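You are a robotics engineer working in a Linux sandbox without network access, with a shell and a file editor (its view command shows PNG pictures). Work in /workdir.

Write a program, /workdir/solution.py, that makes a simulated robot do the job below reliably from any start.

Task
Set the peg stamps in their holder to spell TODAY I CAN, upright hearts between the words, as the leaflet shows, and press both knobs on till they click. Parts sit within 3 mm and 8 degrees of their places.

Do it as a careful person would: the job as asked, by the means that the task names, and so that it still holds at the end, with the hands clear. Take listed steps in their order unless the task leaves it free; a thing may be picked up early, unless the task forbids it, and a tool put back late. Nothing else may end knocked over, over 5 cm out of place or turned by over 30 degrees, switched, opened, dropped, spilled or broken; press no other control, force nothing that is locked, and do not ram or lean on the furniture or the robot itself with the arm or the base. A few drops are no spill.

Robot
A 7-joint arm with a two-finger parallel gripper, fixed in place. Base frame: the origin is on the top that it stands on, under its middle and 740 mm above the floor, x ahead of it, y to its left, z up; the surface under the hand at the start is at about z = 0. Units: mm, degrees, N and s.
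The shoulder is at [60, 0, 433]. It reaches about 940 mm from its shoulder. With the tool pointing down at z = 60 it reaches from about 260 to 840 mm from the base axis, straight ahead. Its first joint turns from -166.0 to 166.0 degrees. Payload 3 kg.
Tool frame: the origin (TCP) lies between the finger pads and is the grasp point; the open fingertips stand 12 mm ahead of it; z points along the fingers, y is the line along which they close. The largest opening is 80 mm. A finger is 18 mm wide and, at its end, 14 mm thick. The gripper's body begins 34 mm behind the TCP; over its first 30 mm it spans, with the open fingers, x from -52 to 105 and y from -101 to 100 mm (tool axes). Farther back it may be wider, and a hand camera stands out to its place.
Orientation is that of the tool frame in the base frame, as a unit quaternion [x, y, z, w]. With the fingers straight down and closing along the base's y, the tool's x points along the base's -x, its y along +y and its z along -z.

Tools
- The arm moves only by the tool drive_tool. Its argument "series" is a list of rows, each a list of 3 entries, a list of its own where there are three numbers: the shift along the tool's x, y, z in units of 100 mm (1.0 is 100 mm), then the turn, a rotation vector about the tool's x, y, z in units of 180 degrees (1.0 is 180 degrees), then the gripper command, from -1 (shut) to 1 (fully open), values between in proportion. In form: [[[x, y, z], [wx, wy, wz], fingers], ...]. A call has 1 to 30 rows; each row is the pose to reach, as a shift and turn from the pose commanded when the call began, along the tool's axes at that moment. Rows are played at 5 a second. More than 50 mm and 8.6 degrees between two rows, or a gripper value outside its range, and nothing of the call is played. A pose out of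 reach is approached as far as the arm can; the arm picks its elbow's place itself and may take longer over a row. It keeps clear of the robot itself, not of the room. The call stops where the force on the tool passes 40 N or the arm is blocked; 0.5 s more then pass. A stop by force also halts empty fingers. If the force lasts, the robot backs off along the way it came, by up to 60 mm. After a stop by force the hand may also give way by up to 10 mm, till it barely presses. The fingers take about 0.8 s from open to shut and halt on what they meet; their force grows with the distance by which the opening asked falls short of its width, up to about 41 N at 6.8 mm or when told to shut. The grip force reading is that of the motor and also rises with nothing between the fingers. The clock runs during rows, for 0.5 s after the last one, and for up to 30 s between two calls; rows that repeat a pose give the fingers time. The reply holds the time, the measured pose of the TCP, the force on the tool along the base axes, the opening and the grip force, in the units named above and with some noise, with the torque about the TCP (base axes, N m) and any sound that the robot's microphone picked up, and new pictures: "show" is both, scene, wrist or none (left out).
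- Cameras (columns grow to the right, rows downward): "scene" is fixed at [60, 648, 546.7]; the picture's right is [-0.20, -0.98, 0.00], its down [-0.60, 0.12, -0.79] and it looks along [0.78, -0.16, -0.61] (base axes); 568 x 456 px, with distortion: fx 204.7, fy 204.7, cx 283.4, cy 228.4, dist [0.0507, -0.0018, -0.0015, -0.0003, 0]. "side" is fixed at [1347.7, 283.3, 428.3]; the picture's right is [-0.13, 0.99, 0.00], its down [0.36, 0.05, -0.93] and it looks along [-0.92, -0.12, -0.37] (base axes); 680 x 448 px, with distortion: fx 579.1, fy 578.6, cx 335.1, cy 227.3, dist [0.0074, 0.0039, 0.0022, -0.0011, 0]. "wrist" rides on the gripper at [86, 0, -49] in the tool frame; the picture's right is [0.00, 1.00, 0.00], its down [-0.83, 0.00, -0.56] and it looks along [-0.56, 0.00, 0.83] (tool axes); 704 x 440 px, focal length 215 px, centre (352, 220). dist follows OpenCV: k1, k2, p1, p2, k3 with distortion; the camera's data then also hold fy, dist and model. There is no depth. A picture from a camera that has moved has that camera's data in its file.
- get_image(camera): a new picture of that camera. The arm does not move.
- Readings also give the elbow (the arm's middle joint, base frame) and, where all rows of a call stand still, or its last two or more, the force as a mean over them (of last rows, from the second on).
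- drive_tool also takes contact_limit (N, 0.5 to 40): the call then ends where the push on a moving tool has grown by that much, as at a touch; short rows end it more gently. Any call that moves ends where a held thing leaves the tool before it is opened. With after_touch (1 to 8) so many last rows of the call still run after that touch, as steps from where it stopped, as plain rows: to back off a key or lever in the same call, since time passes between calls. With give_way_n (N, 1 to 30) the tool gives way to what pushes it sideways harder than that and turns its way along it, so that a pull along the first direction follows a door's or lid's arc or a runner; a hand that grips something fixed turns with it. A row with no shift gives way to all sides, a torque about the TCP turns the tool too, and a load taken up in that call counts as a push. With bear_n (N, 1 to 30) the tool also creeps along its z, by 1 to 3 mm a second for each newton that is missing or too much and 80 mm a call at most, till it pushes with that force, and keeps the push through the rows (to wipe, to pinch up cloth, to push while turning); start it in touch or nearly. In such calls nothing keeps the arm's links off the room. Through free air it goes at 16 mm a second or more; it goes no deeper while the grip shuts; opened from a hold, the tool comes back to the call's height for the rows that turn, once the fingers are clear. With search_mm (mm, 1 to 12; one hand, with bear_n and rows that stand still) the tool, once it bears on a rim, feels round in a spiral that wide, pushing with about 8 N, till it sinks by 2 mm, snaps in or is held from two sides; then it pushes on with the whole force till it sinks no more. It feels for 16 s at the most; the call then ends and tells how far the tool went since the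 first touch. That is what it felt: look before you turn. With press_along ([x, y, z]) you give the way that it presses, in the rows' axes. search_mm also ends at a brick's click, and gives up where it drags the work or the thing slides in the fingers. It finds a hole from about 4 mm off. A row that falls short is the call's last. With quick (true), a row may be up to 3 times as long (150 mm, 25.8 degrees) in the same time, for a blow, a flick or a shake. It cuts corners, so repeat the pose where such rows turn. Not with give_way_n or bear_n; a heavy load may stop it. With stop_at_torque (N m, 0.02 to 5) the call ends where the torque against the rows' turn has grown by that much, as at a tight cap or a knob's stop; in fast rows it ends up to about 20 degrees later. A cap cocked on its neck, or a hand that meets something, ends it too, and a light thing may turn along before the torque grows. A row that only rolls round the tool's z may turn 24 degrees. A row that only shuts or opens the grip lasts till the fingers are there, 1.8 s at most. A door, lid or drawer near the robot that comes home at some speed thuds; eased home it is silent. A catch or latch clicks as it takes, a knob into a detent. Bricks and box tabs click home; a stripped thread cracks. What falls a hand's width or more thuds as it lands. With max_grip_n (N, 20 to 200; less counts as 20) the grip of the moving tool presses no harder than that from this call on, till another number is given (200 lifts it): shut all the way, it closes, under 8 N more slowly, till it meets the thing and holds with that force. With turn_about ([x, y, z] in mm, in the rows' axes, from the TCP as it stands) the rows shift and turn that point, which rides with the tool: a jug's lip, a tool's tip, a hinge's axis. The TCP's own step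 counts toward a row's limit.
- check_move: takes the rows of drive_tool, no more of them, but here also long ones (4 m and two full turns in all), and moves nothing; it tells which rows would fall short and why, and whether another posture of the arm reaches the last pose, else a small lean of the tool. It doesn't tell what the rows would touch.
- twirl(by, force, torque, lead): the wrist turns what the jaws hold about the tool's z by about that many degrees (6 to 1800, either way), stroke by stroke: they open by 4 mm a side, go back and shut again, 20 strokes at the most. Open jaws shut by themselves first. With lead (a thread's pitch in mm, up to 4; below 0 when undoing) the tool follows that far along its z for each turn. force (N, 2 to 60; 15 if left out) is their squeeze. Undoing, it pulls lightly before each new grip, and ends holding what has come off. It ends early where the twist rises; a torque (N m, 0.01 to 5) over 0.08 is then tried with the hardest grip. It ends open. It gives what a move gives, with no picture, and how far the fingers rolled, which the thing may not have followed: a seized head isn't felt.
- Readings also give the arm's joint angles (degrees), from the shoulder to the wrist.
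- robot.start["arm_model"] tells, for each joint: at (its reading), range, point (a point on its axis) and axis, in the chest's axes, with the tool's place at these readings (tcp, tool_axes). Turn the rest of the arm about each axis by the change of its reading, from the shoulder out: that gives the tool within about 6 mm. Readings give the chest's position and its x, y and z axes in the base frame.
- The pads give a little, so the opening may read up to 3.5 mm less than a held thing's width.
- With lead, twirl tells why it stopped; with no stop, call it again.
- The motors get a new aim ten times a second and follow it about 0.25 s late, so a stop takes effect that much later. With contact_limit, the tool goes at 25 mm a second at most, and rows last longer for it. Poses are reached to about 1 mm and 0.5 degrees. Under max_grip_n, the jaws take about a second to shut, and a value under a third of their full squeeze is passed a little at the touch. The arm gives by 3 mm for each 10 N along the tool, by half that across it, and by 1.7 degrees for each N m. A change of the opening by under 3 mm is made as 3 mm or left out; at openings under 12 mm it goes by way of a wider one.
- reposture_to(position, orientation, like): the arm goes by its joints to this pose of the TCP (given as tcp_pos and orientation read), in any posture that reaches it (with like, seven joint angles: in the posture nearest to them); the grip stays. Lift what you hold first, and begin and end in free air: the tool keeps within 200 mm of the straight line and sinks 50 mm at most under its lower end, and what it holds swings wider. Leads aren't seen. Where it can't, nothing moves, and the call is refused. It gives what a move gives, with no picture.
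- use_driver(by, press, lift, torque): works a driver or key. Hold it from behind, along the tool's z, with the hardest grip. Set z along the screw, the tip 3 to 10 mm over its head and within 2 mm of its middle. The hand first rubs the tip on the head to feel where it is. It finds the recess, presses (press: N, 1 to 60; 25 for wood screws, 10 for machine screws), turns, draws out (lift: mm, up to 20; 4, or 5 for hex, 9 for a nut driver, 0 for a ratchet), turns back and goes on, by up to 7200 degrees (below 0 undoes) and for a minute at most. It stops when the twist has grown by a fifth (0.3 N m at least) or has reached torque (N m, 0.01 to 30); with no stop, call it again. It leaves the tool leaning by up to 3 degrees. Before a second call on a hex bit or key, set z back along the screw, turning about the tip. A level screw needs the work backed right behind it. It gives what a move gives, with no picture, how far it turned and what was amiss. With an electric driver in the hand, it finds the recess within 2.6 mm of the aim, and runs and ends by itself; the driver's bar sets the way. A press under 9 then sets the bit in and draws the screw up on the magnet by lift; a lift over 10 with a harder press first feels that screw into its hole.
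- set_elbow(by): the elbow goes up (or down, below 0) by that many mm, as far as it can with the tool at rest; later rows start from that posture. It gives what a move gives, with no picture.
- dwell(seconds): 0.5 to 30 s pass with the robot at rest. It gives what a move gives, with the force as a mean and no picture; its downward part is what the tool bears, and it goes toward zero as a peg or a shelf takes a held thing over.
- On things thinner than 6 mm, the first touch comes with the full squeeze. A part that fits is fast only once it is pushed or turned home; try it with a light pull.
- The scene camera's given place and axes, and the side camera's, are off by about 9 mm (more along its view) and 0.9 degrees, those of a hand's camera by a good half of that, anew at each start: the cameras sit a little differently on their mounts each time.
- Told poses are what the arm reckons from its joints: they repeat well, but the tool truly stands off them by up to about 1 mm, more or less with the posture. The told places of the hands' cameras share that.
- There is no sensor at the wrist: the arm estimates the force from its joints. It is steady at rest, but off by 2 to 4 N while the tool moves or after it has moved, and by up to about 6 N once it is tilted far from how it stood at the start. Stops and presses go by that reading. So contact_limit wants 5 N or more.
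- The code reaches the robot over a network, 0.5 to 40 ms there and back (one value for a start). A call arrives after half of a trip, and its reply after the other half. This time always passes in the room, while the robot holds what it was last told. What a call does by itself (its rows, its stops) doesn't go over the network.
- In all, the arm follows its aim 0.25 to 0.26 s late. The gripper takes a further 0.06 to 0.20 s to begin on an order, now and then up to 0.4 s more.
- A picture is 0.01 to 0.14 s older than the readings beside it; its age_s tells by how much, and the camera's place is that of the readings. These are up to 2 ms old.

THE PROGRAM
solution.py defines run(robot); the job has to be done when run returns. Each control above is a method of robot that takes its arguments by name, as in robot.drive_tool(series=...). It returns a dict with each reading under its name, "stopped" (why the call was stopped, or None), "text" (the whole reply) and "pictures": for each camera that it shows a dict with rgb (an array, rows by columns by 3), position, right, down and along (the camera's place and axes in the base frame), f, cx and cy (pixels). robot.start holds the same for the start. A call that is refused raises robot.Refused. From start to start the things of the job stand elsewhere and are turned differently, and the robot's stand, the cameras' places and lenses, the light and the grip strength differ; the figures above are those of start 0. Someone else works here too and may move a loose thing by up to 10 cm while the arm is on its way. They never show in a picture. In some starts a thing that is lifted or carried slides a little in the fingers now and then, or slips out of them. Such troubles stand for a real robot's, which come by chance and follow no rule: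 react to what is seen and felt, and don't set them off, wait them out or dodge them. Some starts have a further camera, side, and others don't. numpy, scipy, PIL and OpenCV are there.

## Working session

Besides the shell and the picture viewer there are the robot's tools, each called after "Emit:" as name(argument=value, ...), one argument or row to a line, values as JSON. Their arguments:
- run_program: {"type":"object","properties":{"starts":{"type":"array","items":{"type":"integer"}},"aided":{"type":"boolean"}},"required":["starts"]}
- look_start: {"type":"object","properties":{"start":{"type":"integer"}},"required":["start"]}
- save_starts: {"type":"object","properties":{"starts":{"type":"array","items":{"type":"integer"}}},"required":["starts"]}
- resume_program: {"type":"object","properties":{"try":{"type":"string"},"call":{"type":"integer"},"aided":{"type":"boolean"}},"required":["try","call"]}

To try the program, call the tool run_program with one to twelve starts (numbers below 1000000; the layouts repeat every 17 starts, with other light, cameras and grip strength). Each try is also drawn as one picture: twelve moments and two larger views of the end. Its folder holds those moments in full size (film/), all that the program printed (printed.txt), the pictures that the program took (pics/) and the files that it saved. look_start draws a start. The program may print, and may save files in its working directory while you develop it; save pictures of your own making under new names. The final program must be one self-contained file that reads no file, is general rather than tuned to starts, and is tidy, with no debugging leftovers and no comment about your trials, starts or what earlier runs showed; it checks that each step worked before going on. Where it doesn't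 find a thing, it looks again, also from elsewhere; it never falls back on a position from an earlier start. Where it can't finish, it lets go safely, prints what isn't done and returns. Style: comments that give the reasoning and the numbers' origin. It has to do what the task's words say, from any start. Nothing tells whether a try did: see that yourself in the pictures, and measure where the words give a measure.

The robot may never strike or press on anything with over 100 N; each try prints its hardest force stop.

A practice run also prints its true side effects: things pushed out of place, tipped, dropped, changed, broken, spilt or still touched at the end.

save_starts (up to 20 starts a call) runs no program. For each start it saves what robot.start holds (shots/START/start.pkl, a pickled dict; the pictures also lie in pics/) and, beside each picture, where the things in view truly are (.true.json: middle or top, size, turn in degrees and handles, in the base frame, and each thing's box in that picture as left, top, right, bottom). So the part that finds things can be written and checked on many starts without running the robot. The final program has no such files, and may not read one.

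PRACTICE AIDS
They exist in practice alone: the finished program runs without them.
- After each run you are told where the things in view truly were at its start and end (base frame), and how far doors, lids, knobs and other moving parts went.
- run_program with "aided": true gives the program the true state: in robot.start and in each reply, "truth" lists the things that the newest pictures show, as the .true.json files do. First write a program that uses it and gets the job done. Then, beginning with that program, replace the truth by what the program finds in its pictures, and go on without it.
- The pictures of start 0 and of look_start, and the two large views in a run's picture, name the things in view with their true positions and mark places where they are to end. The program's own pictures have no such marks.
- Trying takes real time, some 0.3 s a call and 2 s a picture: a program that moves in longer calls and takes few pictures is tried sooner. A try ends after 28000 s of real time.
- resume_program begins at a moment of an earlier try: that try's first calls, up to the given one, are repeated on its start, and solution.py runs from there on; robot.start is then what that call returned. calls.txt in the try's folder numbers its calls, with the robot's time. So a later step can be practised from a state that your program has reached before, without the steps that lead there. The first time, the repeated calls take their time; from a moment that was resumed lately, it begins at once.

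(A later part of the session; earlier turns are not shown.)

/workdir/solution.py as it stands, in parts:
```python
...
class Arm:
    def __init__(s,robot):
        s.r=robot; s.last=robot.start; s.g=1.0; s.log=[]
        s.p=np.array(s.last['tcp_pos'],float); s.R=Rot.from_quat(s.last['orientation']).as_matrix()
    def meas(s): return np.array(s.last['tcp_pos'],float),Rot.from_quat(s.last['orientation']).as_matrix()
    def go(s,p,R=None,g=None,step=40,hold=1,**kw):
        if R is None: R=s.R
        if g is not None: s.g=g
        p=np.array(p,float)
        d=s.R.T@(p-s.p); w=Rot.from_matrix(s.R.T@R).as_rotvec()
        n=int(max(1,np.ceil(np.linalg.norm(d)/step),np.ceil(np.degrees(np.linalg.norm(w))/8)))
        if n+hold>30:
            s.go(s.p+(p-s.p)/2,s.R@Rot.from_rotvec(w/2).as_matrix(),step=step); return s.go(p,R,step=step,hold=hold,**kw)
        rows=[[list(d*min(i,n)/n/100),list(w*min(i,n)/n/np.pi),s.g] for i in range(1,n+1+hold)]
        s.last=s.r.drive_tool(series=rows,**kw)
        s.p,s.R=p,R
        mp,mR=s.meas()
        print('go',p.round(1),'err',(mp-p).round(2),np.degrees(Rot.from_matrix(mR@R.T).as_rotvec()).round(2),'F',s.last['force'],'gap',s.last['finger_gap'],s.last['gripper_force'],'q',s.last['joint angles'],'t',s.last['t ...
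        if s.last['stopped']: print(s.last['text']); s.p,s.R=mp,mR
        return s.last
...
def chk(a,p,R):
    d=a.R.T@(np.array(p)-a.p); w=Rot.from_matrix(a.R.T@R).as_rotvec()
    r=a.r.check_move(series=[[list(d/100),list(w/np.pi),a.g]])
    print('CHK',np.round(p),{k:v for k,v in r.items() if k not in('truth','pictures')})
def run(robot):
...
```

```bash
cd /workdir; grep -E "^go|^CHK" runs/004_start9/printed.txt | sed -e 's/gap [0-9.]* [0-9.]*//' -e "s/'stopped': None, //" -e 's/F \[[^]]*\]//' | cut -c1-420 | head -36
```

```text
go [ 330. -200.  300.] err [-0.3  0.2 -0.1] [-0.11  0.    0.21]   q [-40.9, -24.8, 5.1, 166.0, 3.3, 38.7, -38.9] t 1.5 stop None
go [ 330. -200.  300.] err [0.  0.3 0.2] [-0.32  0.   -0.16]   q [-56.3, -26.4, 23.0, 165.6, 15.4, 39.8, 42.7] t 4.7 stop None
go [ 330. -200.  300.] err [ 0.   0.3 -0.1] [ 0.    0.   -0.23]   q [-78.5, -33.7, 48.3, 164.0, 35.2, 45.8, 118.3] t 7.8 stop None
go [350.   0. 300.] err [ -21.4 -199.4   -6.2] [ 1.26  0.23 -1.15]   q [-79.4, -32.3, 48.7, 163.8, 35.5, 45.7, 118.6] t 10.1 stop stopped in row 2: the arm was blocked (upper arm on something outside); the commanded pose is now the measured one
go [330. 200. 320.] err [  -1.4 -400.7  -26.5] [ 1.6   0.23 -1.49]   q [-80.5, -32.4, 49.4, 163.5, 36.0, 46.2, 118.4] t 11.7 stop stopped in row 2: the arm was blocked (upper arm on something outside); the commanded pose is now the measured one
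go [ 400. -100.  350.] err [ -64.7 -102.8  -53.1] [ 2.06  0.23 -1.95]   q [-82.8, -32.3, 51.3, 161.9, 36.7, 47.5, 118.3] t 13.7 stop stopped in row 2: the arm was blocked (upper arm on something outside); the commanded pose is now the measured one
go [ 600. -300.  200.] err [-111.3   40.7   40.1] [1.19 0.09 9.26]   q [-131.4, -61.6, 96.9, 130.7, 71.6, 68.3, 119.1] t 15.5 stop stopped in row 6: the arm was blocked; the commanded pose is now the measured one
CHK [ 760. -321.   35.] {'text': 'would fall short: row 1 (row 1: joint 7 at its end (1 is at the shoulder); short by 312.0 mm and 9.0 degrees; another posture of the arm reaches the last pose)', 'would fall short': 'row 1 (row 1: joint 7 at its end (1 is at the shoulder); short by 312.0 mm and 9.0 degrees; another posture of the arm reaches the last pose)'}
CHK [ 769. -325.   35.] {'text': 'would fall short: row 1 (row 1: joint 7 at its end (1 is at the shoulder); short by 319.0 mm and 8.0 degrees; another posture of the arm reaches the last pose)', 'would fall short': 'row 1 (row 1: joint 7 at its end (1 is at the shoulder); short by 319.0 mm and 8.0 degrees; another posture of the arm reaches the last pose)'}
CHK [ 778. -329.   35.] {'text': 'would fall short: row 1 (row 1: joint 7 at its end (1 is at the shoulder); short by 326.0 mm and 8.0 degrees; no clear posture reaches the last pose from here; it does with the tool turned by [-13.0, -27.0, 0.0] degrees about the base axes)', 'would fall short': 'row 1 (row 1: joint 7 at its end (1 is at the shoulder); short by 326.0 mm and 8.0 degrees; no clear posture reaches the l
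CHK [ 796. -338.   35.] {'text': 'would fall short: row 1 (row 1: joint 7 at its end (1 is at the shoulder); short by 340.0 mm and 12.0 degrees; another posture of the arm reaches the last pose)', 'would fall short': 'row 1 (row 1: joint 7 at its end (1 is at the shoulder); short by 340.0 mm and 12.0 degrees; another posture of the arm reaches the last pose)'}
CHK [ 805. -342.   35.] {'text': 'would fall short: row 1 (row 1: joint 7 at its end (1 is at the shoulder); short by 348.0 mm and 13.0 degrees; no clear posture reaches the last pose from here)', 'would fall short': 'row 1 (row 1: joint 7 at its end (1 is at the shoulder); short by 348.0 mm and 13.0 degrees; no clear posture reaches the last pose from here)'}
CHK [ 814. -346.   35.] {'text': 'would fall short: row 1 (row 1: joint 7 at its end (1 is at the shoulder); short by 356.0 mm and 13.0 degrees; no clear posture reaches the last pose from here)', 'would fall short': 'row 1 (row 1: joint 7 at its end (1 is at the shoulder); short by 356.0 mm and 13.0 degrees; no clear posture reaches the last pose from here)'}
CHK [ 823. -350.   35.] {'text': 'would fall short: row 1 (row 1: joint 7 at its end (1 is at the shoulder); short by 365.0 mm and 13.0 degrees; no clear posture reaches the last pose from here)', 'would fall short': 'row 1 (row 1: joint 7 at its end (1 is at the shoulder); short by 365.0 mm and 13.0 degrees; no clear posture reaches the last pose from here)'}
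CHK [ 832. -355.   35.] {'text': 'would fall short: row 1 (row 1: joint 7 at its end (1 is at the shoulder); short by 373.0 mm and 14.0 degrees; no clear posture reaches the last pose from here)', 'would fall short': 'row 1 (row 1: joint 7 at its end (1 is at the shoulder); short by 373.0 mm and 14.0 degrees; no clear posture reaches the last pose from here)'}
CHK [ 796. -338.   35.] {'text': 'would fall short: row 1 (row 1: joint 7 at its end (1 is at the shoulder); short by 335.0 mm and 20.0 degrees; another posture of the arm reaches the last pose)', 'would fall short': 'row 1 (row 1: joint 7 at its end (1 is at the shoulder); short by 335.0 mm and 20.0 degrees; another posture of the arm reaches the last pose)'}
CHK [ 805. -342.   35.] {'text': 'would fall short: row 1 (row 1: joint 7 at its end (1 is at the shoulder); short by 327.0 mm and 20.0 degrees; another posture of the arm reaches the last pose)', 'would fall short': 'row 1 (row 1: joint 7 at its end (1 is at the shoulder); short by 327.0 mm and 20.0 degrees; another posture of the arm reaches the last pose)'}
CHK [ 814. -346.   35.] {'text': 'would fall short: row 1 (row 1: joint 7 at its end (1 is at the shoulder); short by 353.0 mm and 21.0 degrees; another posture of the arm reaches the last pose)', 'would fall short': 'row 1 (row 1: joint 7 at its end (1 is at the shoulder); short by 353.0 mm and 21.0 degrees; another posture of the arm reaches the last pose)'}
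CHK [ 823. -350.   35.] {'text': 'would fall short: row 1 (row 1: joint 7 at its end (1 is at the shoulder); short by 358.0 mm and 21.0 degrees; no clear posture reaches the last pose from here)', 'would fall short': 'row 1 (row 1: joint 7 at its end (1 is at the shoulder); short by 358.0 mm and 21.0 degrees; no clear posture reaches the last pose from here)'}
CHK [ 832. -355.   35.] {'text': 'would fall short: row 1 (row 1: joint 7 at its end (1 is at the shoulder); short by 365.0 mm and 21.0 degrees; no clear posture reaches the last pose from here)', 'would fall short': 'row 1 (row 1: joint 7 at its end (1 is at the shoulder); short by 365.0 mm and 21.0 degrees; no clear posture reaches the last pose from here)'}
CHK [ 796. -338.   35.] {'text': 'would fall short: row 1 (row 1: joint 7 at its end (1 is at the shoulder); short by 319.0 mm and 27.0 degrees; another posture of the arm reaches the last pose)', 'would fall short': 'row 1 (row 1: joint 7 at its end (1 is at the shoulder); short by 319.0 mm and 27.0 degrees; another posture of the arm reaches the last pose)'}
CHK [ 805. -342.   35.] {'text': 'would fall short: row 1 (row 1: joint 7 at its end (1 is at the shoulder); short by 338.0 mm and 28.0 degrees; another posture of the arm reaches the last pose)', 'would fall short': 'row 1 (row 1: joint 7 at its end (1 is at the shoulder); short by 338.0 mm and 28.0 degrees; another posture of the arm reaches the last pose)'}
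CHK [ 814. -346.   35.] {'text': 'would fall short: row 1 (row 1: joint 7 at its end (1 is at the shoulder); short by 345.0 mm and 28.0 degrees; another posture of the arm reaches the last pose)', 'would fall short': 'row 1 (row 1: joint 7 at its end (1 is at the shoulder); short by 345.0 mm and 28.0 degrees; another posture of the arm reaches the last pose)'}
CHK [ 823. -350.   35.] {'text': 'would fall short: row 1 (row 1: joint 7 at its end (1 is at the shoulder); short by 337.0 mm and 27.0 degrees; another posture of the arm reaches the last pose)', 'would fall short': 'row 1 (row 1: joint 7 at its end (1 is at the shoulder); short by 337.0 mm and 27.0 degrees; another posture of the arm reaches the last pose)'}
CHK [ 832. -355.   35.] {'text': 'would fall short: row 1 (row 1: joint 7 at its end (1 is at the shoulder); short by 363.0 mm and 28.0 degrees; another posture of the arm reaches the last pose)', 'would fall short': 'row 1 (row 1: joint 7 at its end (1 is at the shoulder); short by 363.0 mm and 28.0 degrees; another posture of the arm reaches the last pose)'}
CHK [ 796. -338.   35.] {'text': 'would fall short: row 1 (row 1: joint 7 at its end (1 is at the shoulder); short by 313.0 mm and 34.0 degrees; another posture of the arm reaches the last pose)', 'would fall short': 'row 1 (row 1: joint 7 at its end (1 is at the shoulder); short by 313.0 mm and 34.0 degrees; another posture of the arm reaches the last pose)'}
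CHK [ 805. -342.   35.] {'text': 'would fall short: row 1 (row 1: joint 7 at its end (1 is at the shoulder); short by 323.0 mm and 35.0 degrees; another posture of the arm reaches the last pose)', 'would fall short': 'row 1 (row 1: joint 7 at its end (1 is at the shoulder); short by 323.0 mm and 35.0 degrees; another posture of the arm reaches the last pose)'}
CHK [ 814. -346.   35.] {'text': 'would fall short: row 1 (row 1: joint 7 at its end (1 is at the shoulder); short by 297.0 mm and 31.0 degrees; another posture of the arm reaches the last pose)', 'would fall short': 'row 1 (row 1: joint 7 at its end (1 is at the shoulder); short by 297.0 mm and 31.0 degrees; another posture of the arm reaches the last pose)'}
CHK [ 823. -350.   35.] {'text': 'would fall short: row 1 (row 1: joint 7 at its end (1 is at the shoulder); short by 342.0 mm and 35.0 degrees; another posture of the arm reaches the last pose)', 'would fall short': 'row 1 (row 1: joint 7 at its end (1 is at the shoulder); short by 342.0 mm and 35.0 degrees; another posture of the arm reaches the last pose)'}
CHK [ 832. -355.   35.] {'text': 'would fall short: row 1 (row 1: joint 7 at its end (1 is at the shoulder); short by 344.0 mm and 34.0 degrees; another posture of the arm reaches the last pose)', 'would fall short': 'row 1 (row 1: joint 7 at its end (1 is at the shoulder); short by 344.0 mm and 34.0 degrees; another posture of the arm reaches the last pose)'}
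CHK [186 104  35] {'text': 'would fall short: row 1 (row 1: joint 7 at its end (1 is at the shoulder); short by 375.0 mm and 7.0 degrees; no clear posture reaches the last pose from here; it does with the tool turned by [-10.0, 28.0, 0.0] degrees about the base axes)', 'would fall short': 'row 1 (row 1: joint 7 at its end (1 is at the shoulder); short by 375.0 mm and 7.0 degrees; no clear posture reaches the last pos
CHK [ 186 -104   35] {'text': "would fall short: row 1 (row 1: the arm would meet the robot's body; short by 22.0 mm and 1.0 degrees; no clear posture reaches the last pose from here; it does with the tool turned by [-10.0, 28.0, 0.0] degrees about the base axes)", 'would fall short': "row 1 (row 1: the arm would meet the robot's body; short by 22.0 mm and 1.0 degrees; no clear posture reaches the last pose from here
CHK [ 150 -200   35] {'text': "would fall short: row 1 (row 1: the arm would meet the robot's body; short by 21.0 mm and 1.0 degrees; no clear posture reaches the last pose from here; it does with the tool turned by [30.0, 0.0, 0.0] degrees about the base axes)", 'would fall short': "row 1 (row 1: the arm would meet the robot's body; short by 21.0 mm and 1.0 degrees; no clear posture reaches the last pose from here; 
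CHK [ 190 -150   35] {'text': 'every row is in reach', 'every row is in reach': ''}
go [ 500. -400.  200.] err [-14.6 121.2  41.6] [ 1.3  -0.95 72.28]   q [-134.3, -65.8, 95.7, 128.9, 74.1, 72.4, 118.4] t 17.4 stop stopped in row 1: the arm was blocked (upper arm on something outside); the commanded pose is now the measured one
go [ 431. -354.   70.] err [ 51.4  71.6 162.8] [ 1.46 -0.6  68.57]   q [-134.3, -91.2, 88.4, 128.2, 89.9, 93.5, 118.9] t 18.4 stop None
```

```bash
cd /workdir; cat > explib.py <<'E'
import numpy as np, pickle, cv2
from scipy.spatial.transform import Rotation as Rot
def rotm(v): return cv2.Rodrigues(np.asarray(v,float))[0]
def rotv(R): return Rot.from_matrix(R).as_rotvec()
def wrap(a): return (a+180)%360-180
def down(yaw,tilt=0):
    c,s=np.cos(np.radians(yaw)),np.sin(np.radians(yaw))
    return np.array([[c,s,0],[s,-c,0],[0,0,-1.]])@rotm([0,np.radians(tilt),0])
class Kin:
    def __init__(s,start):
        m=start['arm_model']; o=np.array(start['chest position'])
        s.q0=np.array(m['at']); s.pt=np.array(m['point'])+o; s.ax=np.array(m['axis']); s.ax/=np.linalg.norm(s.ax,axis=1)[:,None]
        s.tcp=np.array(m['tcp'])+o; s.R0=np.array(m['tool_axes']).T; s.lim=np.array(m['range']); s.sh=s.pt[1]
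    def fk(s,q):
        R=np.eye(3); t=np.zeros(3); P=[];A=[]
        for p,a,d in zip(s.pt,s.ax,np.radians(q-s.q0)):
            P.append(R@p+t); A.append(R@a); r=rotm(a*d); t=t+R@(p-r@p); R=R@r
        return R@s.tcp+t,R@s.R0,np.array(P),np.array(A)
    def bearing(s,p): return np.degrees(np.arctan2(p[1]-s.sh[1],p[0]-s.sh[0]))
    def roll(s,p,yaw): return (s.bearing(p)+180-yaw+225)%360-225
    def ik(s,p,yaw,tilt):
        R=down(yaw,tilt); q=np.array([s.bearing(p),40,0,110,0,30,s.roll(p,yaw)],float)
        w=np.array([0,0,1,0,.5,0,0])
        for i in range(60):
            x,Q,P,A=s.fk(q); e=np.r_[(p-x)/300,rotv(R@Q.T)]
            J=np.r_[np.cross(A,x-P).T/300,A.T]
            dq=np.linalg.solve(J.T@J+np.diag(1e-4*w+2e-4),J.T@e-1e-4*w*np.radians(q))
            dq=np.degrees(dq); dq*=min(1,25/abs(dq).max()); q=np.clip(q+dq,s.lim[:,0],s.lim[:,1]); q[3]=max(q[3],28)
            if abs(dq).max()<.05: break
        return q,np.linalg.norm(e)*300
class Arm:
    def __init__(s,robot):
        s.r=robot; s.last=robot.start; s.g=1.0; s.log=[]; s.k=Kin(robot.start); s.sync()
    def sync(s):
        s.p,s.R=s.meas(); s.yaw=np.degrees(np.arctan2(s.R[1,1],s.R[0,1]))+90
        s.tilt=np.degrees(np.arctan2(s.R[2,0],-s.R[2,2]))
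    def meas(s): return np.array(s.last['tcp_pos'],float),Rot.from_quat(s.last['orientation']).as_matrix()
    def say(s,tag):
        mp,mR=s.meas(); q=s.last['joint angles']
        print(tag,s.p.round(1),round(s.yaw),round(s.tilt),'err',(mp-s.p).round(2),np.degrees(rotv(mR@s.R.T)).round(1),'F',s.last['force'],'gap',s.last['finger_gap'],s.last['gripper_force'],'q',np.round(q).astype(int).tolist(),'t',s.last['time'],s.last['stopped'] or '',{k:v for k,v in s.last.items() if k not in ('stopped','text','time','tcp_pos','orientation','force','wrist_torque','finger_gap','gripper_force','joint angles','elbow','chest position','chest axes','truth','pictures',"joints allow a turn about the tool's z of")} or '')
    def path(s,p,yaw,tilt,step):
        r0,r1=s.k.roll(s.p,s.yaw),s.k.roll(p,yaw)
        dy=wrap(s.k.bearing(p)-s.k.bearing(s.p))-(r1-r0)
        n=int(max(1,np.ceil(np.linalg.norm(p-s.p)/step),np.ceil(np.hypot(dy,tilt-s.tilt)/8)))
        return [(s.p+(p-s.p)*t,s.yaw+dy*t,s.tilt+(tilt-s.tilt)*t) for t in np.arange(1,n+1)/n]
    def rows(s,path): return [[list(s.R.T@(p-s.p)/100),list(rotv(s.R.T@down(y,t))/np.pi),s.g] for p,y,t in path]
    def go(s,p,yaw=None,tilt=None,g=None,step=40,hold=1,**kw):
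        if g is not None: s.g=g/40-1
        p=np.array(p,float); yaw=s.yaw if yaw is None else yaw; tilt=s.tilt if tilt is None else tilt
        assert -205<s.k.roll(p,yaw)<115,'roll'
        path=s.path(p,yaw,tilt,step)
        while path:
            part,path=path[:20],path[20:]
            s.last=s.r.drive_tool(series=s.rows(part+([] if path else part[-1:]*hold)),**kw)
            s.p,s.yaw,s.tilt=part[-1]; s.R=down(s.yaw,s.tilt)
            s.say('go')
            if s.last['stopped'] or np.linalg.norm(s.meas()[0]-s.p)>6: s.sync(); break
        return s.last
    def upright(s):
        q,e=s.k.ik(s.p,s.yaw,s.tilt)
        s.last=s.r.reposture_to(position=list(s.p),orientation=list(Rot.from_matrix(s.R).as_quat()),like=list(q)); s.say(f'rep {q.round()}')
    def elbow(s):
        s.last=s.r.set_elbow(by=100); s.say('elbow')
    def chk(s,p,yaw,tilt):
        r=s.r.check_move(series=s.rows(s.path(np.array(p,float),yaw,tilt,40))[:30]); q,e=s.k.ik(np.array(p,float),yaw,tilt)
        t=r['text']; print('CHK',np.round(p),yaw,tilt,q.round(),round(e,1),t[:22],t[t.rfind('(row'):][:130] if 'short' in t else '')
    def pic(s,name,cam='wrist'):
        r=s.r.get_image(camera=cam)
        s.log.append((name,s.last,r)); pickle.dump(s.log,open('log.pkl','wb'))
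        return r
E
cat explib.py > solution.py; cat >> solution.py <<'E'
def run(robot):
    a=Arm(robot)
    a.go([480,-280,200],180); a.upright()
    a.go([480,-280,200],-30); a.elbow()
    a.go([330,-200,250],-30); a.elbow(); a.pic('s0')
    a.go([350,0,300],0); a.elbow(); a.pic('s1')
    a.go([330,-120,170],-30); a.elbow(); a.pic('s2')
    a.go([330,-220,120],-30); a.elbow(); a.pic('s3')
    for p,y,t in [([186,-104,34],-40,0),([186,-104,34],-40,-15),([186,-104,34],-40,-25),([186,-104,34],-40,-35),([173,-168,34],-60,0),([173,-168,34],-60,-15),([173,-168,34],30,0),([183,-202,34],-15,0),([183,-202,34],75,0),([243,-67,34],-44,0),([243,-67,34],46,0),([243,-67,34],-44,-20),([84,-245,34],-87,0),([84,-245,34],3,0),([206,-150,34],-7,0),([206,-150,34],-97,0)]: a.chk(p,y,t)
    a.go([650,-300,130],-25,20)
    u=np.array([767,-352,0])/844
    for t,rs in ((0,(770,780)),(10,(800,810)),(20,(820,826,832)),(30,(832,838,844)),(40,(838,844,850))):
        for r in rs: a.chk(np.array([60,0,34])+u*r,-25,t)
    a.go([500,-400,130],-90,0); a.elbow()
    for i,(p,yaw,t) in enumerate([([431,-354,70],-90,0),([431,-385,45],-90,0),([431,-354,70],-90,0),([661,-360,70],-90,0),([661,-400,60],-90,-12),([661,-360,40],-90,0),([661,-360,100],-90,0),([661,-420,100],-90,0),([700,-360,90],0,30),([690,-360,65],0,30)]):
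        a.go(p,yaw,t); a.pic(f'k{i}')
    a.go([600,-280,100],0,0); a.elbow()
    for i,(p,yaw,t) in enumerate([([494,-180,90],-90,0),([650,-200,60],-90,0),([650,-240,50],-90,0),([600,-230,60],0,0),([400,-230,60],0,0),([560,-230,90],0,30),([560,-230,90],180,0)]):
        a.go(p,yaw,t); a.pic(f'h{i}')
E
```

```text
(no output)
```

Emit:
run_program(
  starts=[9],
)

```text
start 9: the program crashed; ended at 36 s after 64 calls; force stops 0; side effects: none; picture: runs/005_start9/film.png
truly, at the start (base frame, mm): stamp holder middle [494.0, -231.0, 19.0], turned -1.0 degrees; letter t stamp middle [739.0, -281.0, 22.0], turned 81.0 degrees; letter o stamp middle [245.0, -209.0, 22.0], turned 3.0 degrees; letter d stamp middle [321.0, -351.0, 22.0], turned 89.0 degrees; letter a stamp middle [827.0, -352.0, 22.0], turned -126.0 degrees; letter y stamp middle [241.0, -349.0, 22.0], turned -1.0 degrees; heart stamp middle [165.0, -263.0, 22.0], turned -54.0 degrees; letter i stamp middle [813.0, -294.0, 22.0], turned 4.0 degrees; heart stamp middle [661.0, -360.0, 22.0], turned -1.0 degrees; letter c stamp middle [243.0, -279.0, 22.0], turned -91.0 degrees; letter a stamp middle [183.0, -202.0, 22.0], turned -15.0 degrees; letter n stamp middle [745.0, -222.0, 22.0], turned -5.0 degrees; holder knob middle [431.0, -354.0, 22.0], turned -1.0 degrees; holder knob middle [551.0, -357.0, 22.0], turned -1.0 degrees; letter b stamp middle [171.0, -348.0, 22.0], turned -1.0 degrees; stamping board middle [493.0, -266.0, 3.0], turned -1.0 degrees
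truly, at the end (base frame, mm): stamp holder middle [494.0, -231.0, 19.0], turned -1.0 degrees; letter t stamp middle [739.0, -281.0, 22.0], turned 81.0 degrees; letter o stamp middle [245.0, -209.0, 22.0], turned 3.0 degrees; letter d stamp middle [321.0, -351.0, 22.0], turned 89.0 degrees; letter a stamp middle [827.0, -352.0, 22.0], turned -126.0 degrees; letter y stamp middle [241.0, -349.0, 22.0], turned -1.0 degrees; heart stamp middle [165.0, -263.0, 22.0], turned -54.0 degrees; letter i stamp middle [813.0, -294.0, 22.0], turned 4.0 degrees; heart stamp middle [661.0, -360.0, 22.0], turned -1.0 degrees; letter c stamp middle [243.0, -279.0, 22.0], turned -91.0 degrees; letter a stamp middle [183.0, -202.0, 22.0], turned -15.0 degrees; letter n stamp middle [745.0, -222.0, 22.0], turned -5.0 degrees; holder knob middle [431.0, -354.0, 22.0], turned -1.0 degrees; holder knob middle [551.0, -357.0, 22.0], turned -1.0 degrees; letter e stamp middle [741.0, -362.0, 22.0], turned 6.0 degrees; stamping board middle [493.0, -266.0, 3.0], turned -1.0 degrees
5. -179.] 0.1 every row is in reach 
CHK [ 822. -349.   34.] -25 30 [ -25.   87.   -0.   46.   -0.   17. -179.] 0.0 every row is in reach 
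CHK [ 827. -352.   34.] -25 30 [ -25.   90.   -0.   40.   -0.   20. -179.] 0.0 every row is in reach 
CHK [ 822. -349.   34.] -25 40 [ -24.   87.   -0.   51.   -0.    2. -179.] 0.0 every row is in reach 
CHK [ 827. -352.   34.] -25 40 [ -24.   89.   -0.   47.   -0.    4. -179.] 0.0 every row is in reach 
CHK [ 832. -355.   34.] -25 40 [ -24.   92.   -0.   41.   -0.    7. -179.] 0.0 every row is in reach 
go [ 500. -400.  130.] 270 0 err [ 0.2  0.2 -0.4] [ 0.1 -0.1  0.2] F [0.7, 1.0, -0.9] gap 79.9 0.1 q [-48, 37, 6, 116, -7, 28, -128] t 25.5  
elbow [ 500. -400.  130.] 270 0 err [ 0.3  0.3 -0.5] [ 0.2 -0.   0.3] F [0.7, 1.0, -1.0] gap 79.9 0.1 q [-48, 37, 6, 116, -7, 28, -128] t 26.3  {'out of reach, approached as far as the arm can': 'row 1'}
go [ 431. -354.   70.] 270 0 err [-0.4  0.  -0.2] [ 0.1 -0.1 -0.1] F [-0.8, -1.3, 1.8] gap 79.9 0.0 q [-49, 38, 4, 129, -9, 13, -127] t 27.6  
go [ 431. -385.   45.] 270 0 err [0.  0.2 0. ] [ 0.2 -0.  -0.2] F [1.5, 2.4, 2.2] gap 79.9 0.2 q [-51, 44, 4, 123, -10, 14, -129] t 28.5  
go [ 431. -354.   70.] 270 0 err [-0.1 -0.3 -0.1] [ 0.1 -0.1 -0.2] F [0.2, -1.8, 1.0] gap 79.9 0.0 q [-48, 38, 3, 129, -7, 13, -128] t 29.5  
go [ 661. -360.   70.] 270 0 err [0.4 0.1 0.1] [ 0.2 -0.  -0.2] F [-1.6, -1.5, 1.6] gap 79.9 0.1 q [-35, 58, 5, 84, -6, 38, -117] t 31.4  
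go [ 661. -400.   60.] 270 -12 err [-0.2  0.1 -0.4] [ 0.2 -0.   0.1] F [-0.3, 1.2, 1.5] gap 79.9 0.0 q [-43, 68, 11, 66, -1, 54, -128] t 32.7  
go [ 661. -360.   40.] 270 0 err [ 0.1 -0.1  0.5] [ 0.1 -0.1  0.2] F [-1.3, -1.5, 1.6] gap 79.9 0.1 q [-35, 62, 5, 81, -7, 36, -117] t 33.8  
go [ 661. -360.  100.] 270 0 err [0.1 0.2 0.3] [ 0.1 -0.1  0. ] F [0.0, -1.8, 0.4] gap 79.9 0.1 q [-34, 54, 4, 86, -5, 40, -118] t 35.0  
go [ 661. -420.  100.] 270 0 err [-0.3  0.3  0. ] [ 0.2 -0.   0.2] F [-0.7, 0.8, 0.9] gap 79.9 0.0 q [-38, 60, 4, 75, -5, 45, -123] t 36.1  
Traceback (most recent call last):
  File "solution.py", line 86, in run
    a.go(p,yaw,t); a.pic(f'k{i}')
    ~~~~^^^^^^^^^
  File "solution.py", line 50, in go
    assert -205<s.k.roll(p,yaw)<115,'roll'
           ^^^^^^^^^^^^^^^^^^^^^^^^
AssertionError: roll
```

```bash
cd /workdir; head -46 runs/005_start9/printed.txt | sed -e 's/gap [0-9.]* [0-9.]*//' -e 's/F \[[^]]*\]//' | cut -c1-230; python3 -c "
import pickle,cv2,numpy as np
L=pickle.load(open('runs/005_start9/log.pkl','rb'))
I={n:r['pictures']['wrist']['rgb'][:,:,::-1] for n,l,r in L}
top=np.vstack([np.hstack([I[f's{i}'] for i in r]) for r in ((0,1),(2,3))])
c=[cv2.resize((255*(I[f'k{i}'][170:330,272:432]/255.)**.6).astype('u1'),(352,352),interpolation=cv2.INTER_CUBIC) for i in (1,3,4,5)]
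cv2.imwrite('v/a.png',np.vstack([top,np.hstack(c)]))
"
```

```text
go [ 480. -280.  200.] 180 0 err [-0.2 -0.1  0. ] [-0.1  0.   0.1]   q [-38, 17, 4, 136, -3, 27, -32] t 1.8  
rep [-34.  17.   0. 136.   0.  27. -34.] [ 480. -280.  200.] 180 0 err [-0.1  0.1 -0.1] [0.  0.  0.1]   q [-34, 17, 1, 136, 0, 27, -33] t 2.6  
go [ 480. -280.  200.] 330 0 err [0.1 0.4 0.3] [-0.2  0.1  0.1]   q [-60, 18, 25, 136, -17, 28, -172] t 7.1  
elbow [ 480. -280.  200.] 330 0 err [0.2 0.4 0.3] [-0.2  0.1 -0. ]   q [-60, 18, 25, 136, -17, 28, -172] t 7.9  {'out of reach, approached as far as the arm can': 'row 1'}
go [ 330. -200.  250.] 330 0 err [ 0.3  0.1 -0.4] [ 0.1 -0.1 -0. ]   q [-60, -16, 27, 167, 16, 28, -198] t 9.7  
elbow [ 330. -200.  250.] 330 0 err [ 0.3  0.  -0.6] [ 0.2 -0.1 -0. ]   q [-60, -16, 27, 167, 16, 28, -198] t 10.5  {'out of reach, approached as far as the arm can': 'row 1'}
go [350.   0. 300.] 360 0 err [-0.9  0.4  0.3] [ 0.1  0.2 -0.1]   q [-27, -40, 35, 172, 30, 47, -201] t 12.4  
elbow [350.   0. 300.] 360 0 err [0.  0.  0.4] [ 0.1  0.1 -0.1]   q [-13, -36, 17, 173, 15, 43, -190] t 13.6  {'out of reach, approached as far as the arm can': 'row 1'}
go [ 330. -120.  170.] 330 0 err [-0.3  0.4  0.6] [ 0.1  0.1 -0.1]   q [-92, -1, 70, 174, 7, 7, -178] t 15.9  
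elbow [ 330. -120.  170.] 330 0 err [-0.3  0.5  0.6] [ 0.1  0.1 -0.1]   q [-91, -1, 70, 174, 7, 7, -178] t 16.7  {'out of reach, approached as far as the arm can': 'row 1'}
go [ 330. -220.  120.] 330 0 err [ 0.3 -0.4  0. ] [ 0.  0. -0.]   q [-72, 20, 19, 157, -59, 8, -145] t 18.6  
elbow [ 330. -220.  120.] 330 0 err [ 0.2  0.3 -0.2] [ 0.1 -0.  -0. ]   q [-54, 18, 6, 160, -38, 3, -161] t 19.8  {'out of reach, approached as far as the arm can': 'row 1'}
CHK [ 186 -104   34] -40 0 [ -40.   51.    0.  174.   -0.  -33. -180.] 71.5 would fall short: row  (row 6: the arm would meet the robot's body; short by 18.0 mm and 1.0 degrees; no clear posture reaches the last pose from here; i
CHK [ 186 -104   34] -40 -15 [ -40.   39.    0.  173.    0.  -17. -180.] 0.0 every row is in reach 
CHK [ 186 -104   34] -40 -25 [ -40.   35.    0.  168.    0.    1. -180.] 0.0 every row is in reach 
CHK [ 186 -104   34] -40 -35 [ -40.   35.    0.  163.    0.   17. -180.] 0.0 every row is in reach 
CHK [ 173 -168   34] -60 0 [ -56.   45.    0.  172.   -0.  -33. -176.] 29.4 would fall short: row  (row 5: the arm would meet the robot's body; short by 9.0 mm and 1.0 degrees; no clear posture reaches the last pose from here; it
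CHK [ 173 -168   34] -60 -15 [ -58.   36.    1.  168.   -0.   -9. -177.] 0.0 every row is in reach 
CHK [ 173 -168   34] 30 0 [-56.  45.   0. 172.  -0. -33.  94.] 29.6 would fall short: row  (row 23: joint 5, 7 at its end (1 is at the shoulder); short by 1.0 mm and 7.0 degrees; another posture of the arm reaches the las
CHK [ 183 -202   34] -15 0 [ -52.   42.   -7.  169.  -10.  -31. -209.] 28.3 every row is in reach 
CHK [ 183 -202   34] 75 0 [-59.  42.   0. 169.   0. -30.  46.] 0.0 would fall short: row  (row 23: joint 5, 7 at its end (1 is at the shoulder); short by 3.0 mm and 9.0 degrees; another posture of the arm reaches the las
CHK [243 -67  34] -44 0 [ -20.   46.    0.  173.   -0.  -33. -156.] 40.5 every row is in reach 
CHK [243 -67  34] 46 0 [-20.  46.   0. 173.  -0. -33. 114.] 40.6 every row is in reach 
CHK [243 -67  34] -44 -20 [ -37.   36.    8.  167.   -3.   -3. -163.] 0.0 every row is in reach 
CHK [  84 -245   34] -87 0 [ -84.   41.    0.  168.    0.  -29. -177.] 0.0 every row is in reach 
CHK [  84 -245   34] 3 0 [-84.  41.   0. 168.   0. -29.  93.] 0.0 would fall short: row  (row 23: joint 5, 7 at its end (1 is at the shoulder); short by 3.0 mm and 18.0 degrees; another posture of the arm reaches the la
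CHK [ 206 -150   34] -7 0 [ -41.   45.   -5.  171.   -6.  -33. -209.] 28.3 every row is in reach 
CHK [ 206 -150   34] -97 0 [ -46.   45.    0.  171.   -0.  -33. -129.] 19.7 would fall short: row  (row 9: joint 6 at its end (1 is at the shoulder); short by 12.0 mm and 5.0 degrees; no clear posture reaches the last pose from h
go [ 650. -300.  130.] 335 20 err [0.3 0.2 0. ] [ 0.  -0.2 -0.1]   q [-40, 44, 10, 111, -32, 7, -158] t 22.7  
CHK [ 760. -321.   34.] -25 0 [ -25.   80.    0.   47.    0.   53. -180.] 0.0 every row is in reach 
CHK [ 769. -325.   34.] -25 0 [ -25.   87.    0.   34.    0.   59. -180.] 0.0 every row is in reach 
CHK [ 787. -334.   34.] -25 10 [ -25.   82.   -0.   46.   -0.   42. -180.] 0.0 every row is in reach 
CHK [ 796. -338.   34.] -25 10 [ -25.   90.   -0.   32.   -0.   49. -180.] 0.0 every row is in reach 
CHK [ 805. -342.   34.] -25 20 [ -25.   83.   -0.   49.   -0.   29. -180.] 0.0 every row is in reach 
CHK [ 811. -344.   34.] -25 20 [ -25.   86.   -0.   43.   -0.   31. -180.] 0.0 every row is in reach 
CHK [ 816. -347.   34.] -25 20 [ -25.   90.   -0.   34.   -0.   35. -180.] 0.0 every row is in reach 
CHK [ 816. -347.   34.] -25 30 [ -25.   84.   -0.   51.   -0.   15. -179.] 0.1 every row is in reach 
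CHK [ 822. -349.   34.] -25 30 [ -25.   87.   -0.   46.   -0.   17. -179.] 0.0 every row is in reach 
CHK [ 827. -352.   34.] -25 30 [ -25.   90.   -0.   40.   -0.   20. -179.] 0.0 every row is in reach 
CHK [ 822. -349.   34.] -25 40 [ -24.   87.   -0.   51.   -0.    2. -179.] 0.0 every row is in reach 
CHK [ 827. -352.   34.] -25 40 [ -24.   89.   -0.   47.   -0.    4. -179.] 0.0 every row is in reach 
CHK [ 832. -355.   34.] -25 40 [ -24.   92.   -0.   41.   -0.    7. -179.] 0.0 every row is in reach 
go [ 500. -400.  130.] 270 0 err [ 0.2  0.2 -0.4] [ 0.1 -0.1  0.2]   q [-48, 37, 6, 116, -7, 28, -128] t 25.5  
elbow [ 500. -400.  130.] 270 0 err [ 0.3  0.3 -0.5] [ 0.2 -0.   0.3]   q [-48, 37, 6, 116, -7, 28, -128] t 26.3  {'out of reach, approached as far as the arm can': 'row 1'}
go [ 431. -354.   70.] 270 0 err [-0.4  0.  -0.2] [ 0.1 -0.1 -0.1]   q [-49, 38, 4, 129, -9, 13, -127] t 27.6  
go [ 431. -385.   45.] 270 0 err [0.  0.2 0. ] [ 0.2 -0.  -0.2]   q [-51, 44, 4, 123, -10, 14, -129] t 28.5  
```

View /workdir/v/a.png

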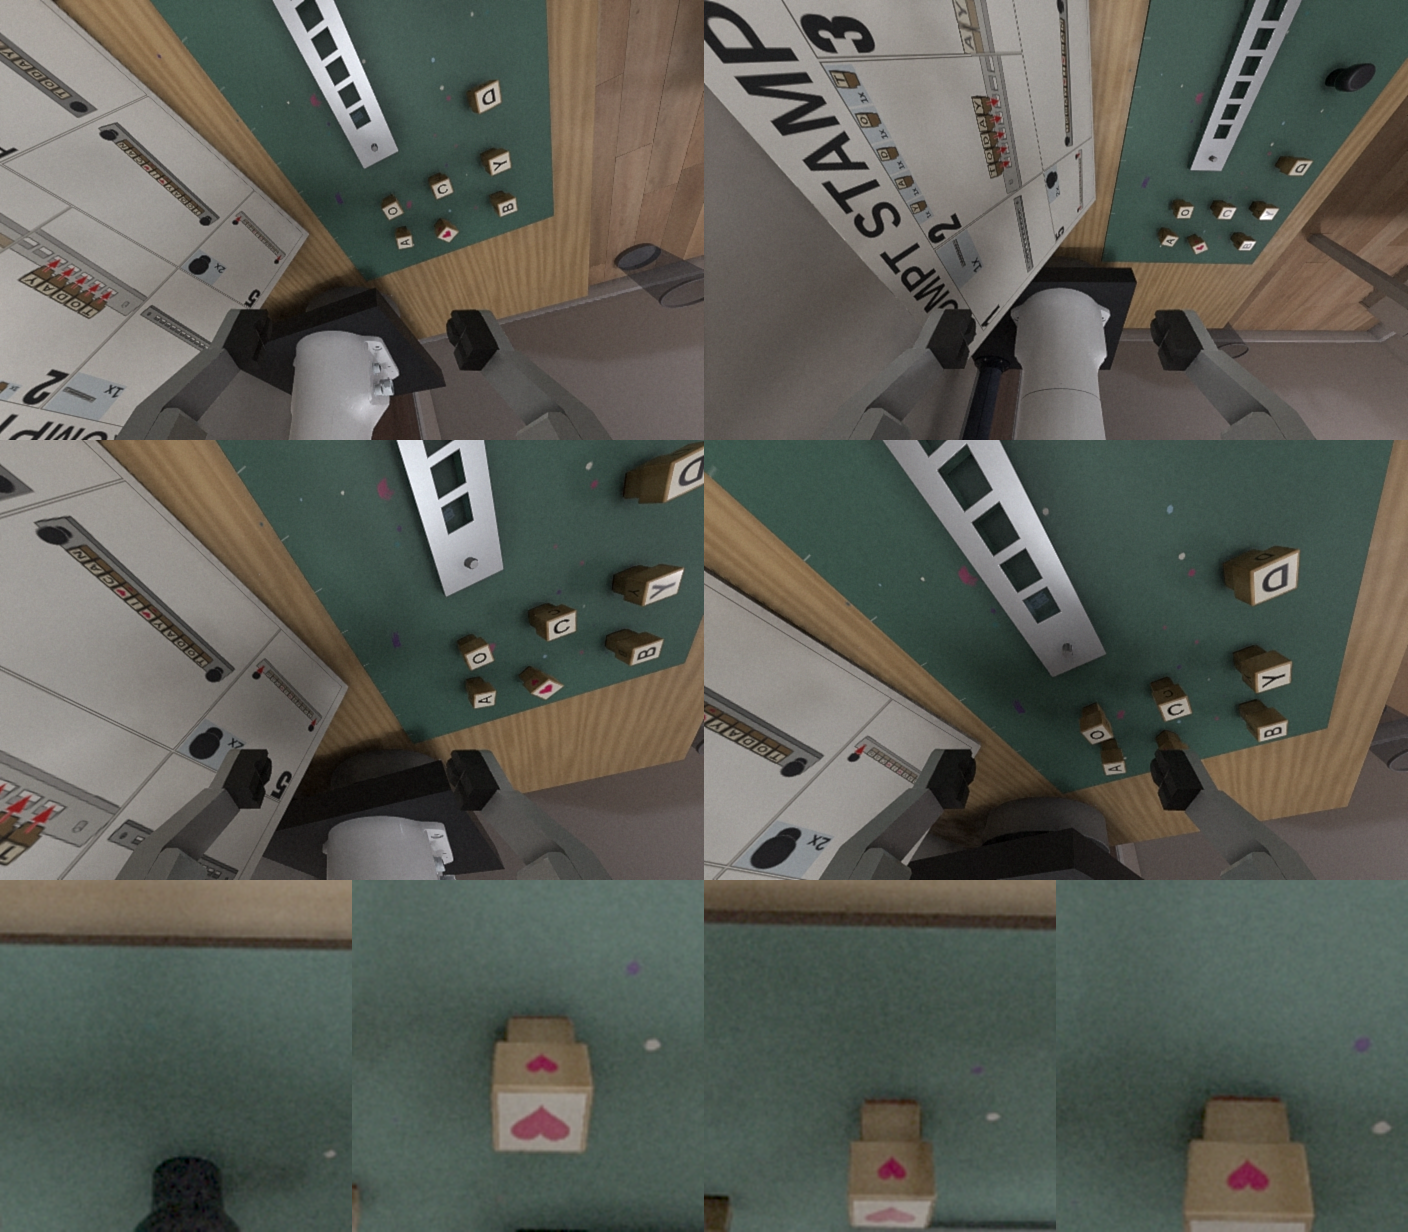

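```bash
cd /workdir; mkdir -p src; cat > src/view.py <<'E'
class View:
    """One picture with the geometry of the camera that took it."""

    def __init__(self, picture, mount=np.zeros(6), gap=None):
        self.rgb = picture["rgb"].astype(np.float32)
        u, _, vt = np.linalg.svd(np.array([picture[k] for k in ("right", "down", "along")]).T)
        self.told_place, self.told_axes = np.array(picture["position"], float), u @ vt
        self.focal = np.array([picture["f"], picture.get("fy", picture["f"])])
        self.centre = np.array([picture["cx"], picture["cy"]]) - 0.5
        self.dist = picture.get("dist")
        self.gap = gap
        self.remount(mount)

    def remount(self, mount):
        """Apply the camera's mounting error: a shift (mm) and a turn (degrees) in its own axes."""
        self.place = self.told_place + self.told_axes @ mount[:3]
        self.axes = self.told_axes @ turn(np.radians(mount[3:]))

    def project(self, points):
        local = (np.asarray(points, float) - self.place) @ self.axes
        depth = local[..., 2:]
        xy = np.clip(local[..., :2] / np.maximum(depth, 1e-3), -3, 3)
        if self.dist is not None:
            k1, k2, p1, p2, k3 = self.dist
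            x, y = xy[..., 0], xy[..., 1]
            r2 = x * x + y * y
            gain = 1 + r2 * (k1 + r2 * (k2 + r2 * k3))
            xy = np.stack([x * gain + 2 * p1 * x * y + p2 * (r2 + 2 * x * x),
                           y * gain + 2 * p2 * x * y + p1 * (r2 + 2 * y * y)], -1)
        return np.where(depth > 1, xy * self.focal + self.centre, -1e3)

    def sample(self, image, points):
        """The image's values at a grid of 3-D points; 0 outside the picture."""
        uv = self.project(points).astype(np.float32)
        return cv2.remap(image, uv[..., 0], uv[..., 1], cv2.INTER_LINEAR)
E
cat > t1.py <<'E'
import numpy as np,cv2,pickle,json,glob
def turn(v): return cv2.Rodrigues(np.asarray(v,float))[0]
exec(open('src/view.py').read())
def truth(s):
    seen={}
    for f in sorted(glob.glob(f'shots/{s}/pics/*.true.json')):
        for t in json.load(open(f))['things']: seen[(t['name'],tuple(t['centre']))]=t
    return list(seen.values())
if __name__=='__main__':
  for s in range(17):
    d=pickle.load(open(f'shots/{s}/start.pkl','rb')); h=[t for t in truth(s) if t['name']=='stamp holder'][0]
    a=np.radians(h['yaw']+(180 if s==16 else 0)); R=np.array([[np.cos(a),-np.sin(a),0],[np.sin(a),np.cos(a),0],[0,0,1]])
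    o=''
    for c in('wrist','scene'):
        v=View(d['pictures'][c])
        def col(xs,ys,z,q=50):
            g=np.stack(np.meshgrid(xs,ys,[z]),-1)[:,:,0]@R.T+[*h['centre'][:2],0]; p=v.sample(v.rgb,g).reshape(-1,3); p=p[p.sum(1)>0]; return np.percentile(p,q,axis=0).round().astype(int) if len(p) else np.zeros(3)
        b=col(np.arange(-150,150,2.),np.r_[-70:-50:2.,60:90:2.],6); m=col(np.arange(-170,170,2.),np.r_[-20:20:2.],22,75); t=col(np.arange(-150,150,2.),np.r_[-230:-215:2.],0)
        g=v.rgb[:,:,1]; noise=np.median(abs(g-cv2.blur(g,(3,3))))*1.48
        o+=f' | {c} board {b} g/r {b[1]/b[0]:.2f} g/b {b[1]/b[2]:.2f} metal {m} {m[1]/m[0]:.2f} n{noise:.1f}'
    print(s,o)
E
python3 t1.py
```

```text
0  | wrist board [65 87 71] g/r 1.34 g/b 1.23 metal [139 135 127] 0.97 n1.2 | scene board [ 75 101  86] g/r 1.35 g/b 1.17 metal [124 122 116] 0.98 n1.8
1  | wrist board [58 77 68] g/r 1.33 g/b 1.13 metal [166 169 171] 1.02 n0.8 | scene board [68 91 78] g/r 1.34 g/b 1.17 metal [114 111 108] 0.97 n2.3
2  | wrist board [77 98 81] g/r 1.27 g/b 1.21 metal [141 131 123] 0.93 n1.3 | scene board [ 94 107  89] g/r 1.14 g/b 1.20 metal [145 130 120] 0.90 n1.3
3  | wrist board [ 87 118 105] g/r 1.36 g/b 1.12 metal [187 188 191] 1.01 n1.2 | scene board [103 130 118] g/r 1.26 g/b 1.10 metal [224 225 226] 1.00 n1.3
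4  | wrist board [64 81 72] g/r 1.27 g/b 1.12 metal [154 150 152] 0.97 n1.2 | scene board [57 78 67] g/r 1.37 g/b 1.16 metal [79 79 77] 1.00 n1.3
5  | wrist board [27 37 31] g/r 1.37 g/b 1.19 metal [82 81 79] 0.99 n1.2 | scene board [48 63 53] g/r 1.31 g/b 1.19 metal [99 95 90] 0.96 n1.6
6  | wrist board [74 99 92] g/r 1.34 g/b 1.08 metal [188 189 198] 1.01 n1.2 | scene board [55 78 70] g/r 1.42 g/b 1.11 metal [75 82 79] 1.09 n1.2
7  | wrist board [68 86 72] g/r 1.26 g/b 1.19 metal [194 187 180] 0.96 n1.0 | scene board [60 76 63] g/r 1.27 g/b 1.21 metal [121 116 109] 0.96 n1.0
8  | wrist board [60 80 74] g/r 1.33 g/b 1.08 metal [107 103 109] 0.96 n1.0 | scene board [64 84 79] g/r 1.31 g/b 1.06 metal [113 112 117] 0.99 n1.0
9  | wrist board [50 69 61] g/r 1.38 g/b 1.13 metal [105 104 104] 0.99 n1.8 | scene board [60 81 71] g/r 1.35 g/b 1.14 metal [111 107 104] 0.96 n1.0
10  | wrist board [69 89 74] g/r 1.29 g/b 1.20 metal [173 169 161] 0.98 n1.3 | scene board [62 82 66] g/r 1.32 g/b 1.24 metal [105 101  93] 0.96 n1.2
11  | wrist board [ 96 129 117] g/r 1.34 g/b 1.10 metal [213 217 224] 1.02 n1.0 | scene board [ 84 116  99] g/r 1.38 g/b 1.17 metal [130 130 125] 1.00 n1.0
12  | wrist board [57 71 60] g/r 1.25 g/b 1.18 metal [122 115 109] 0.94 n1.5 | scene board [48 59 49] g/r 1.23 g/b 1.20 metal [97 94 89] 0.97 n2.0
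13  | wrist board [55 75 74] g/r 1.36 g/b 1.01 metal [128 127 142] 0.99 n1.3 | scene board [46 66 63] g/r 1.43 g/b 1.05 metal [80 82 87] 1.02 n1.2
14  | wrist board [68 92 81] g/r 1.35 g/b 1.14 metal [161 163 164] 1.01 n1.8 | scene board [63 86 74] g/r 1.37 g/b 1.16 metal [89 91 86] 1.02 n1.2
15  | wrist board [ 78 105  92] g/r 1.35 g/b 1.14 metal [139 135 133] 0.97 n1.0 | scene board [68 89 77] g/r 1.31 g/b 1.16 metal [143 140 138] 0.98 n2.1
16  | wrist board [60 87 84] g/r 1.45 g/b 1.04 metal [142 153 164] 1.08 n1.3 | scene board [66 80 71] g/r 1.21 g/b 1.13 metal [173 165 167] 0.95 n2.1
```

```bash
cd /workdir; cat > t2.py <<'E'
from t1 import *
# overlay a guessed plate box on several pictures
box=[(-140,150),(-110,230),(60,100)]
import sys
if len(sys.argv)>1: box=eval(sys.argv[1])
ims=[]
for s,c,crop in((0,'side',(190,90,420,220)),(2,'side',(330,110,620,270)),(8,'wrist',(0,0,300,130)),(10,'side',(70,90,330,240)),(11,'scene',(310,220,568,420)),(3,'side',(170,70,420,210))):
    v=View(pickle.load(open(f'shots/{s}/start.pkl','rb'))['pictures'][c]); k=3
    im=cv2.resize((255*(v.rgb[:,:,::-1]/255)**.6).astype('u1'),None,fx=k,fy=k,interpolation=cv2.INTER_CUBIC)
    C=np.array([[x,y,z] for x in box[0] for y in box[1] for z in box[2]],float); u=(v.project(C)+.5)*k
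    for i in range(8):
        for j in range(i):
            if (C[i]!=C[j]).sum()==1: cv2.line(im,tuple(u[i].astype(int)),tuple(u[j].astype(int)),(0,255,255),1)
    im=im[crop[1]*k:crop[3]*k,crop[0]*k:crop[2]*k]; ims.append(cv2.resize(im,(600,360)))
cv2.imwrite('v/a.png',np.vstack([np.hstack(ims[:3]),np.hstack(ims[3:])]))
E
python3 t2.py
```

```text
(no output)
```

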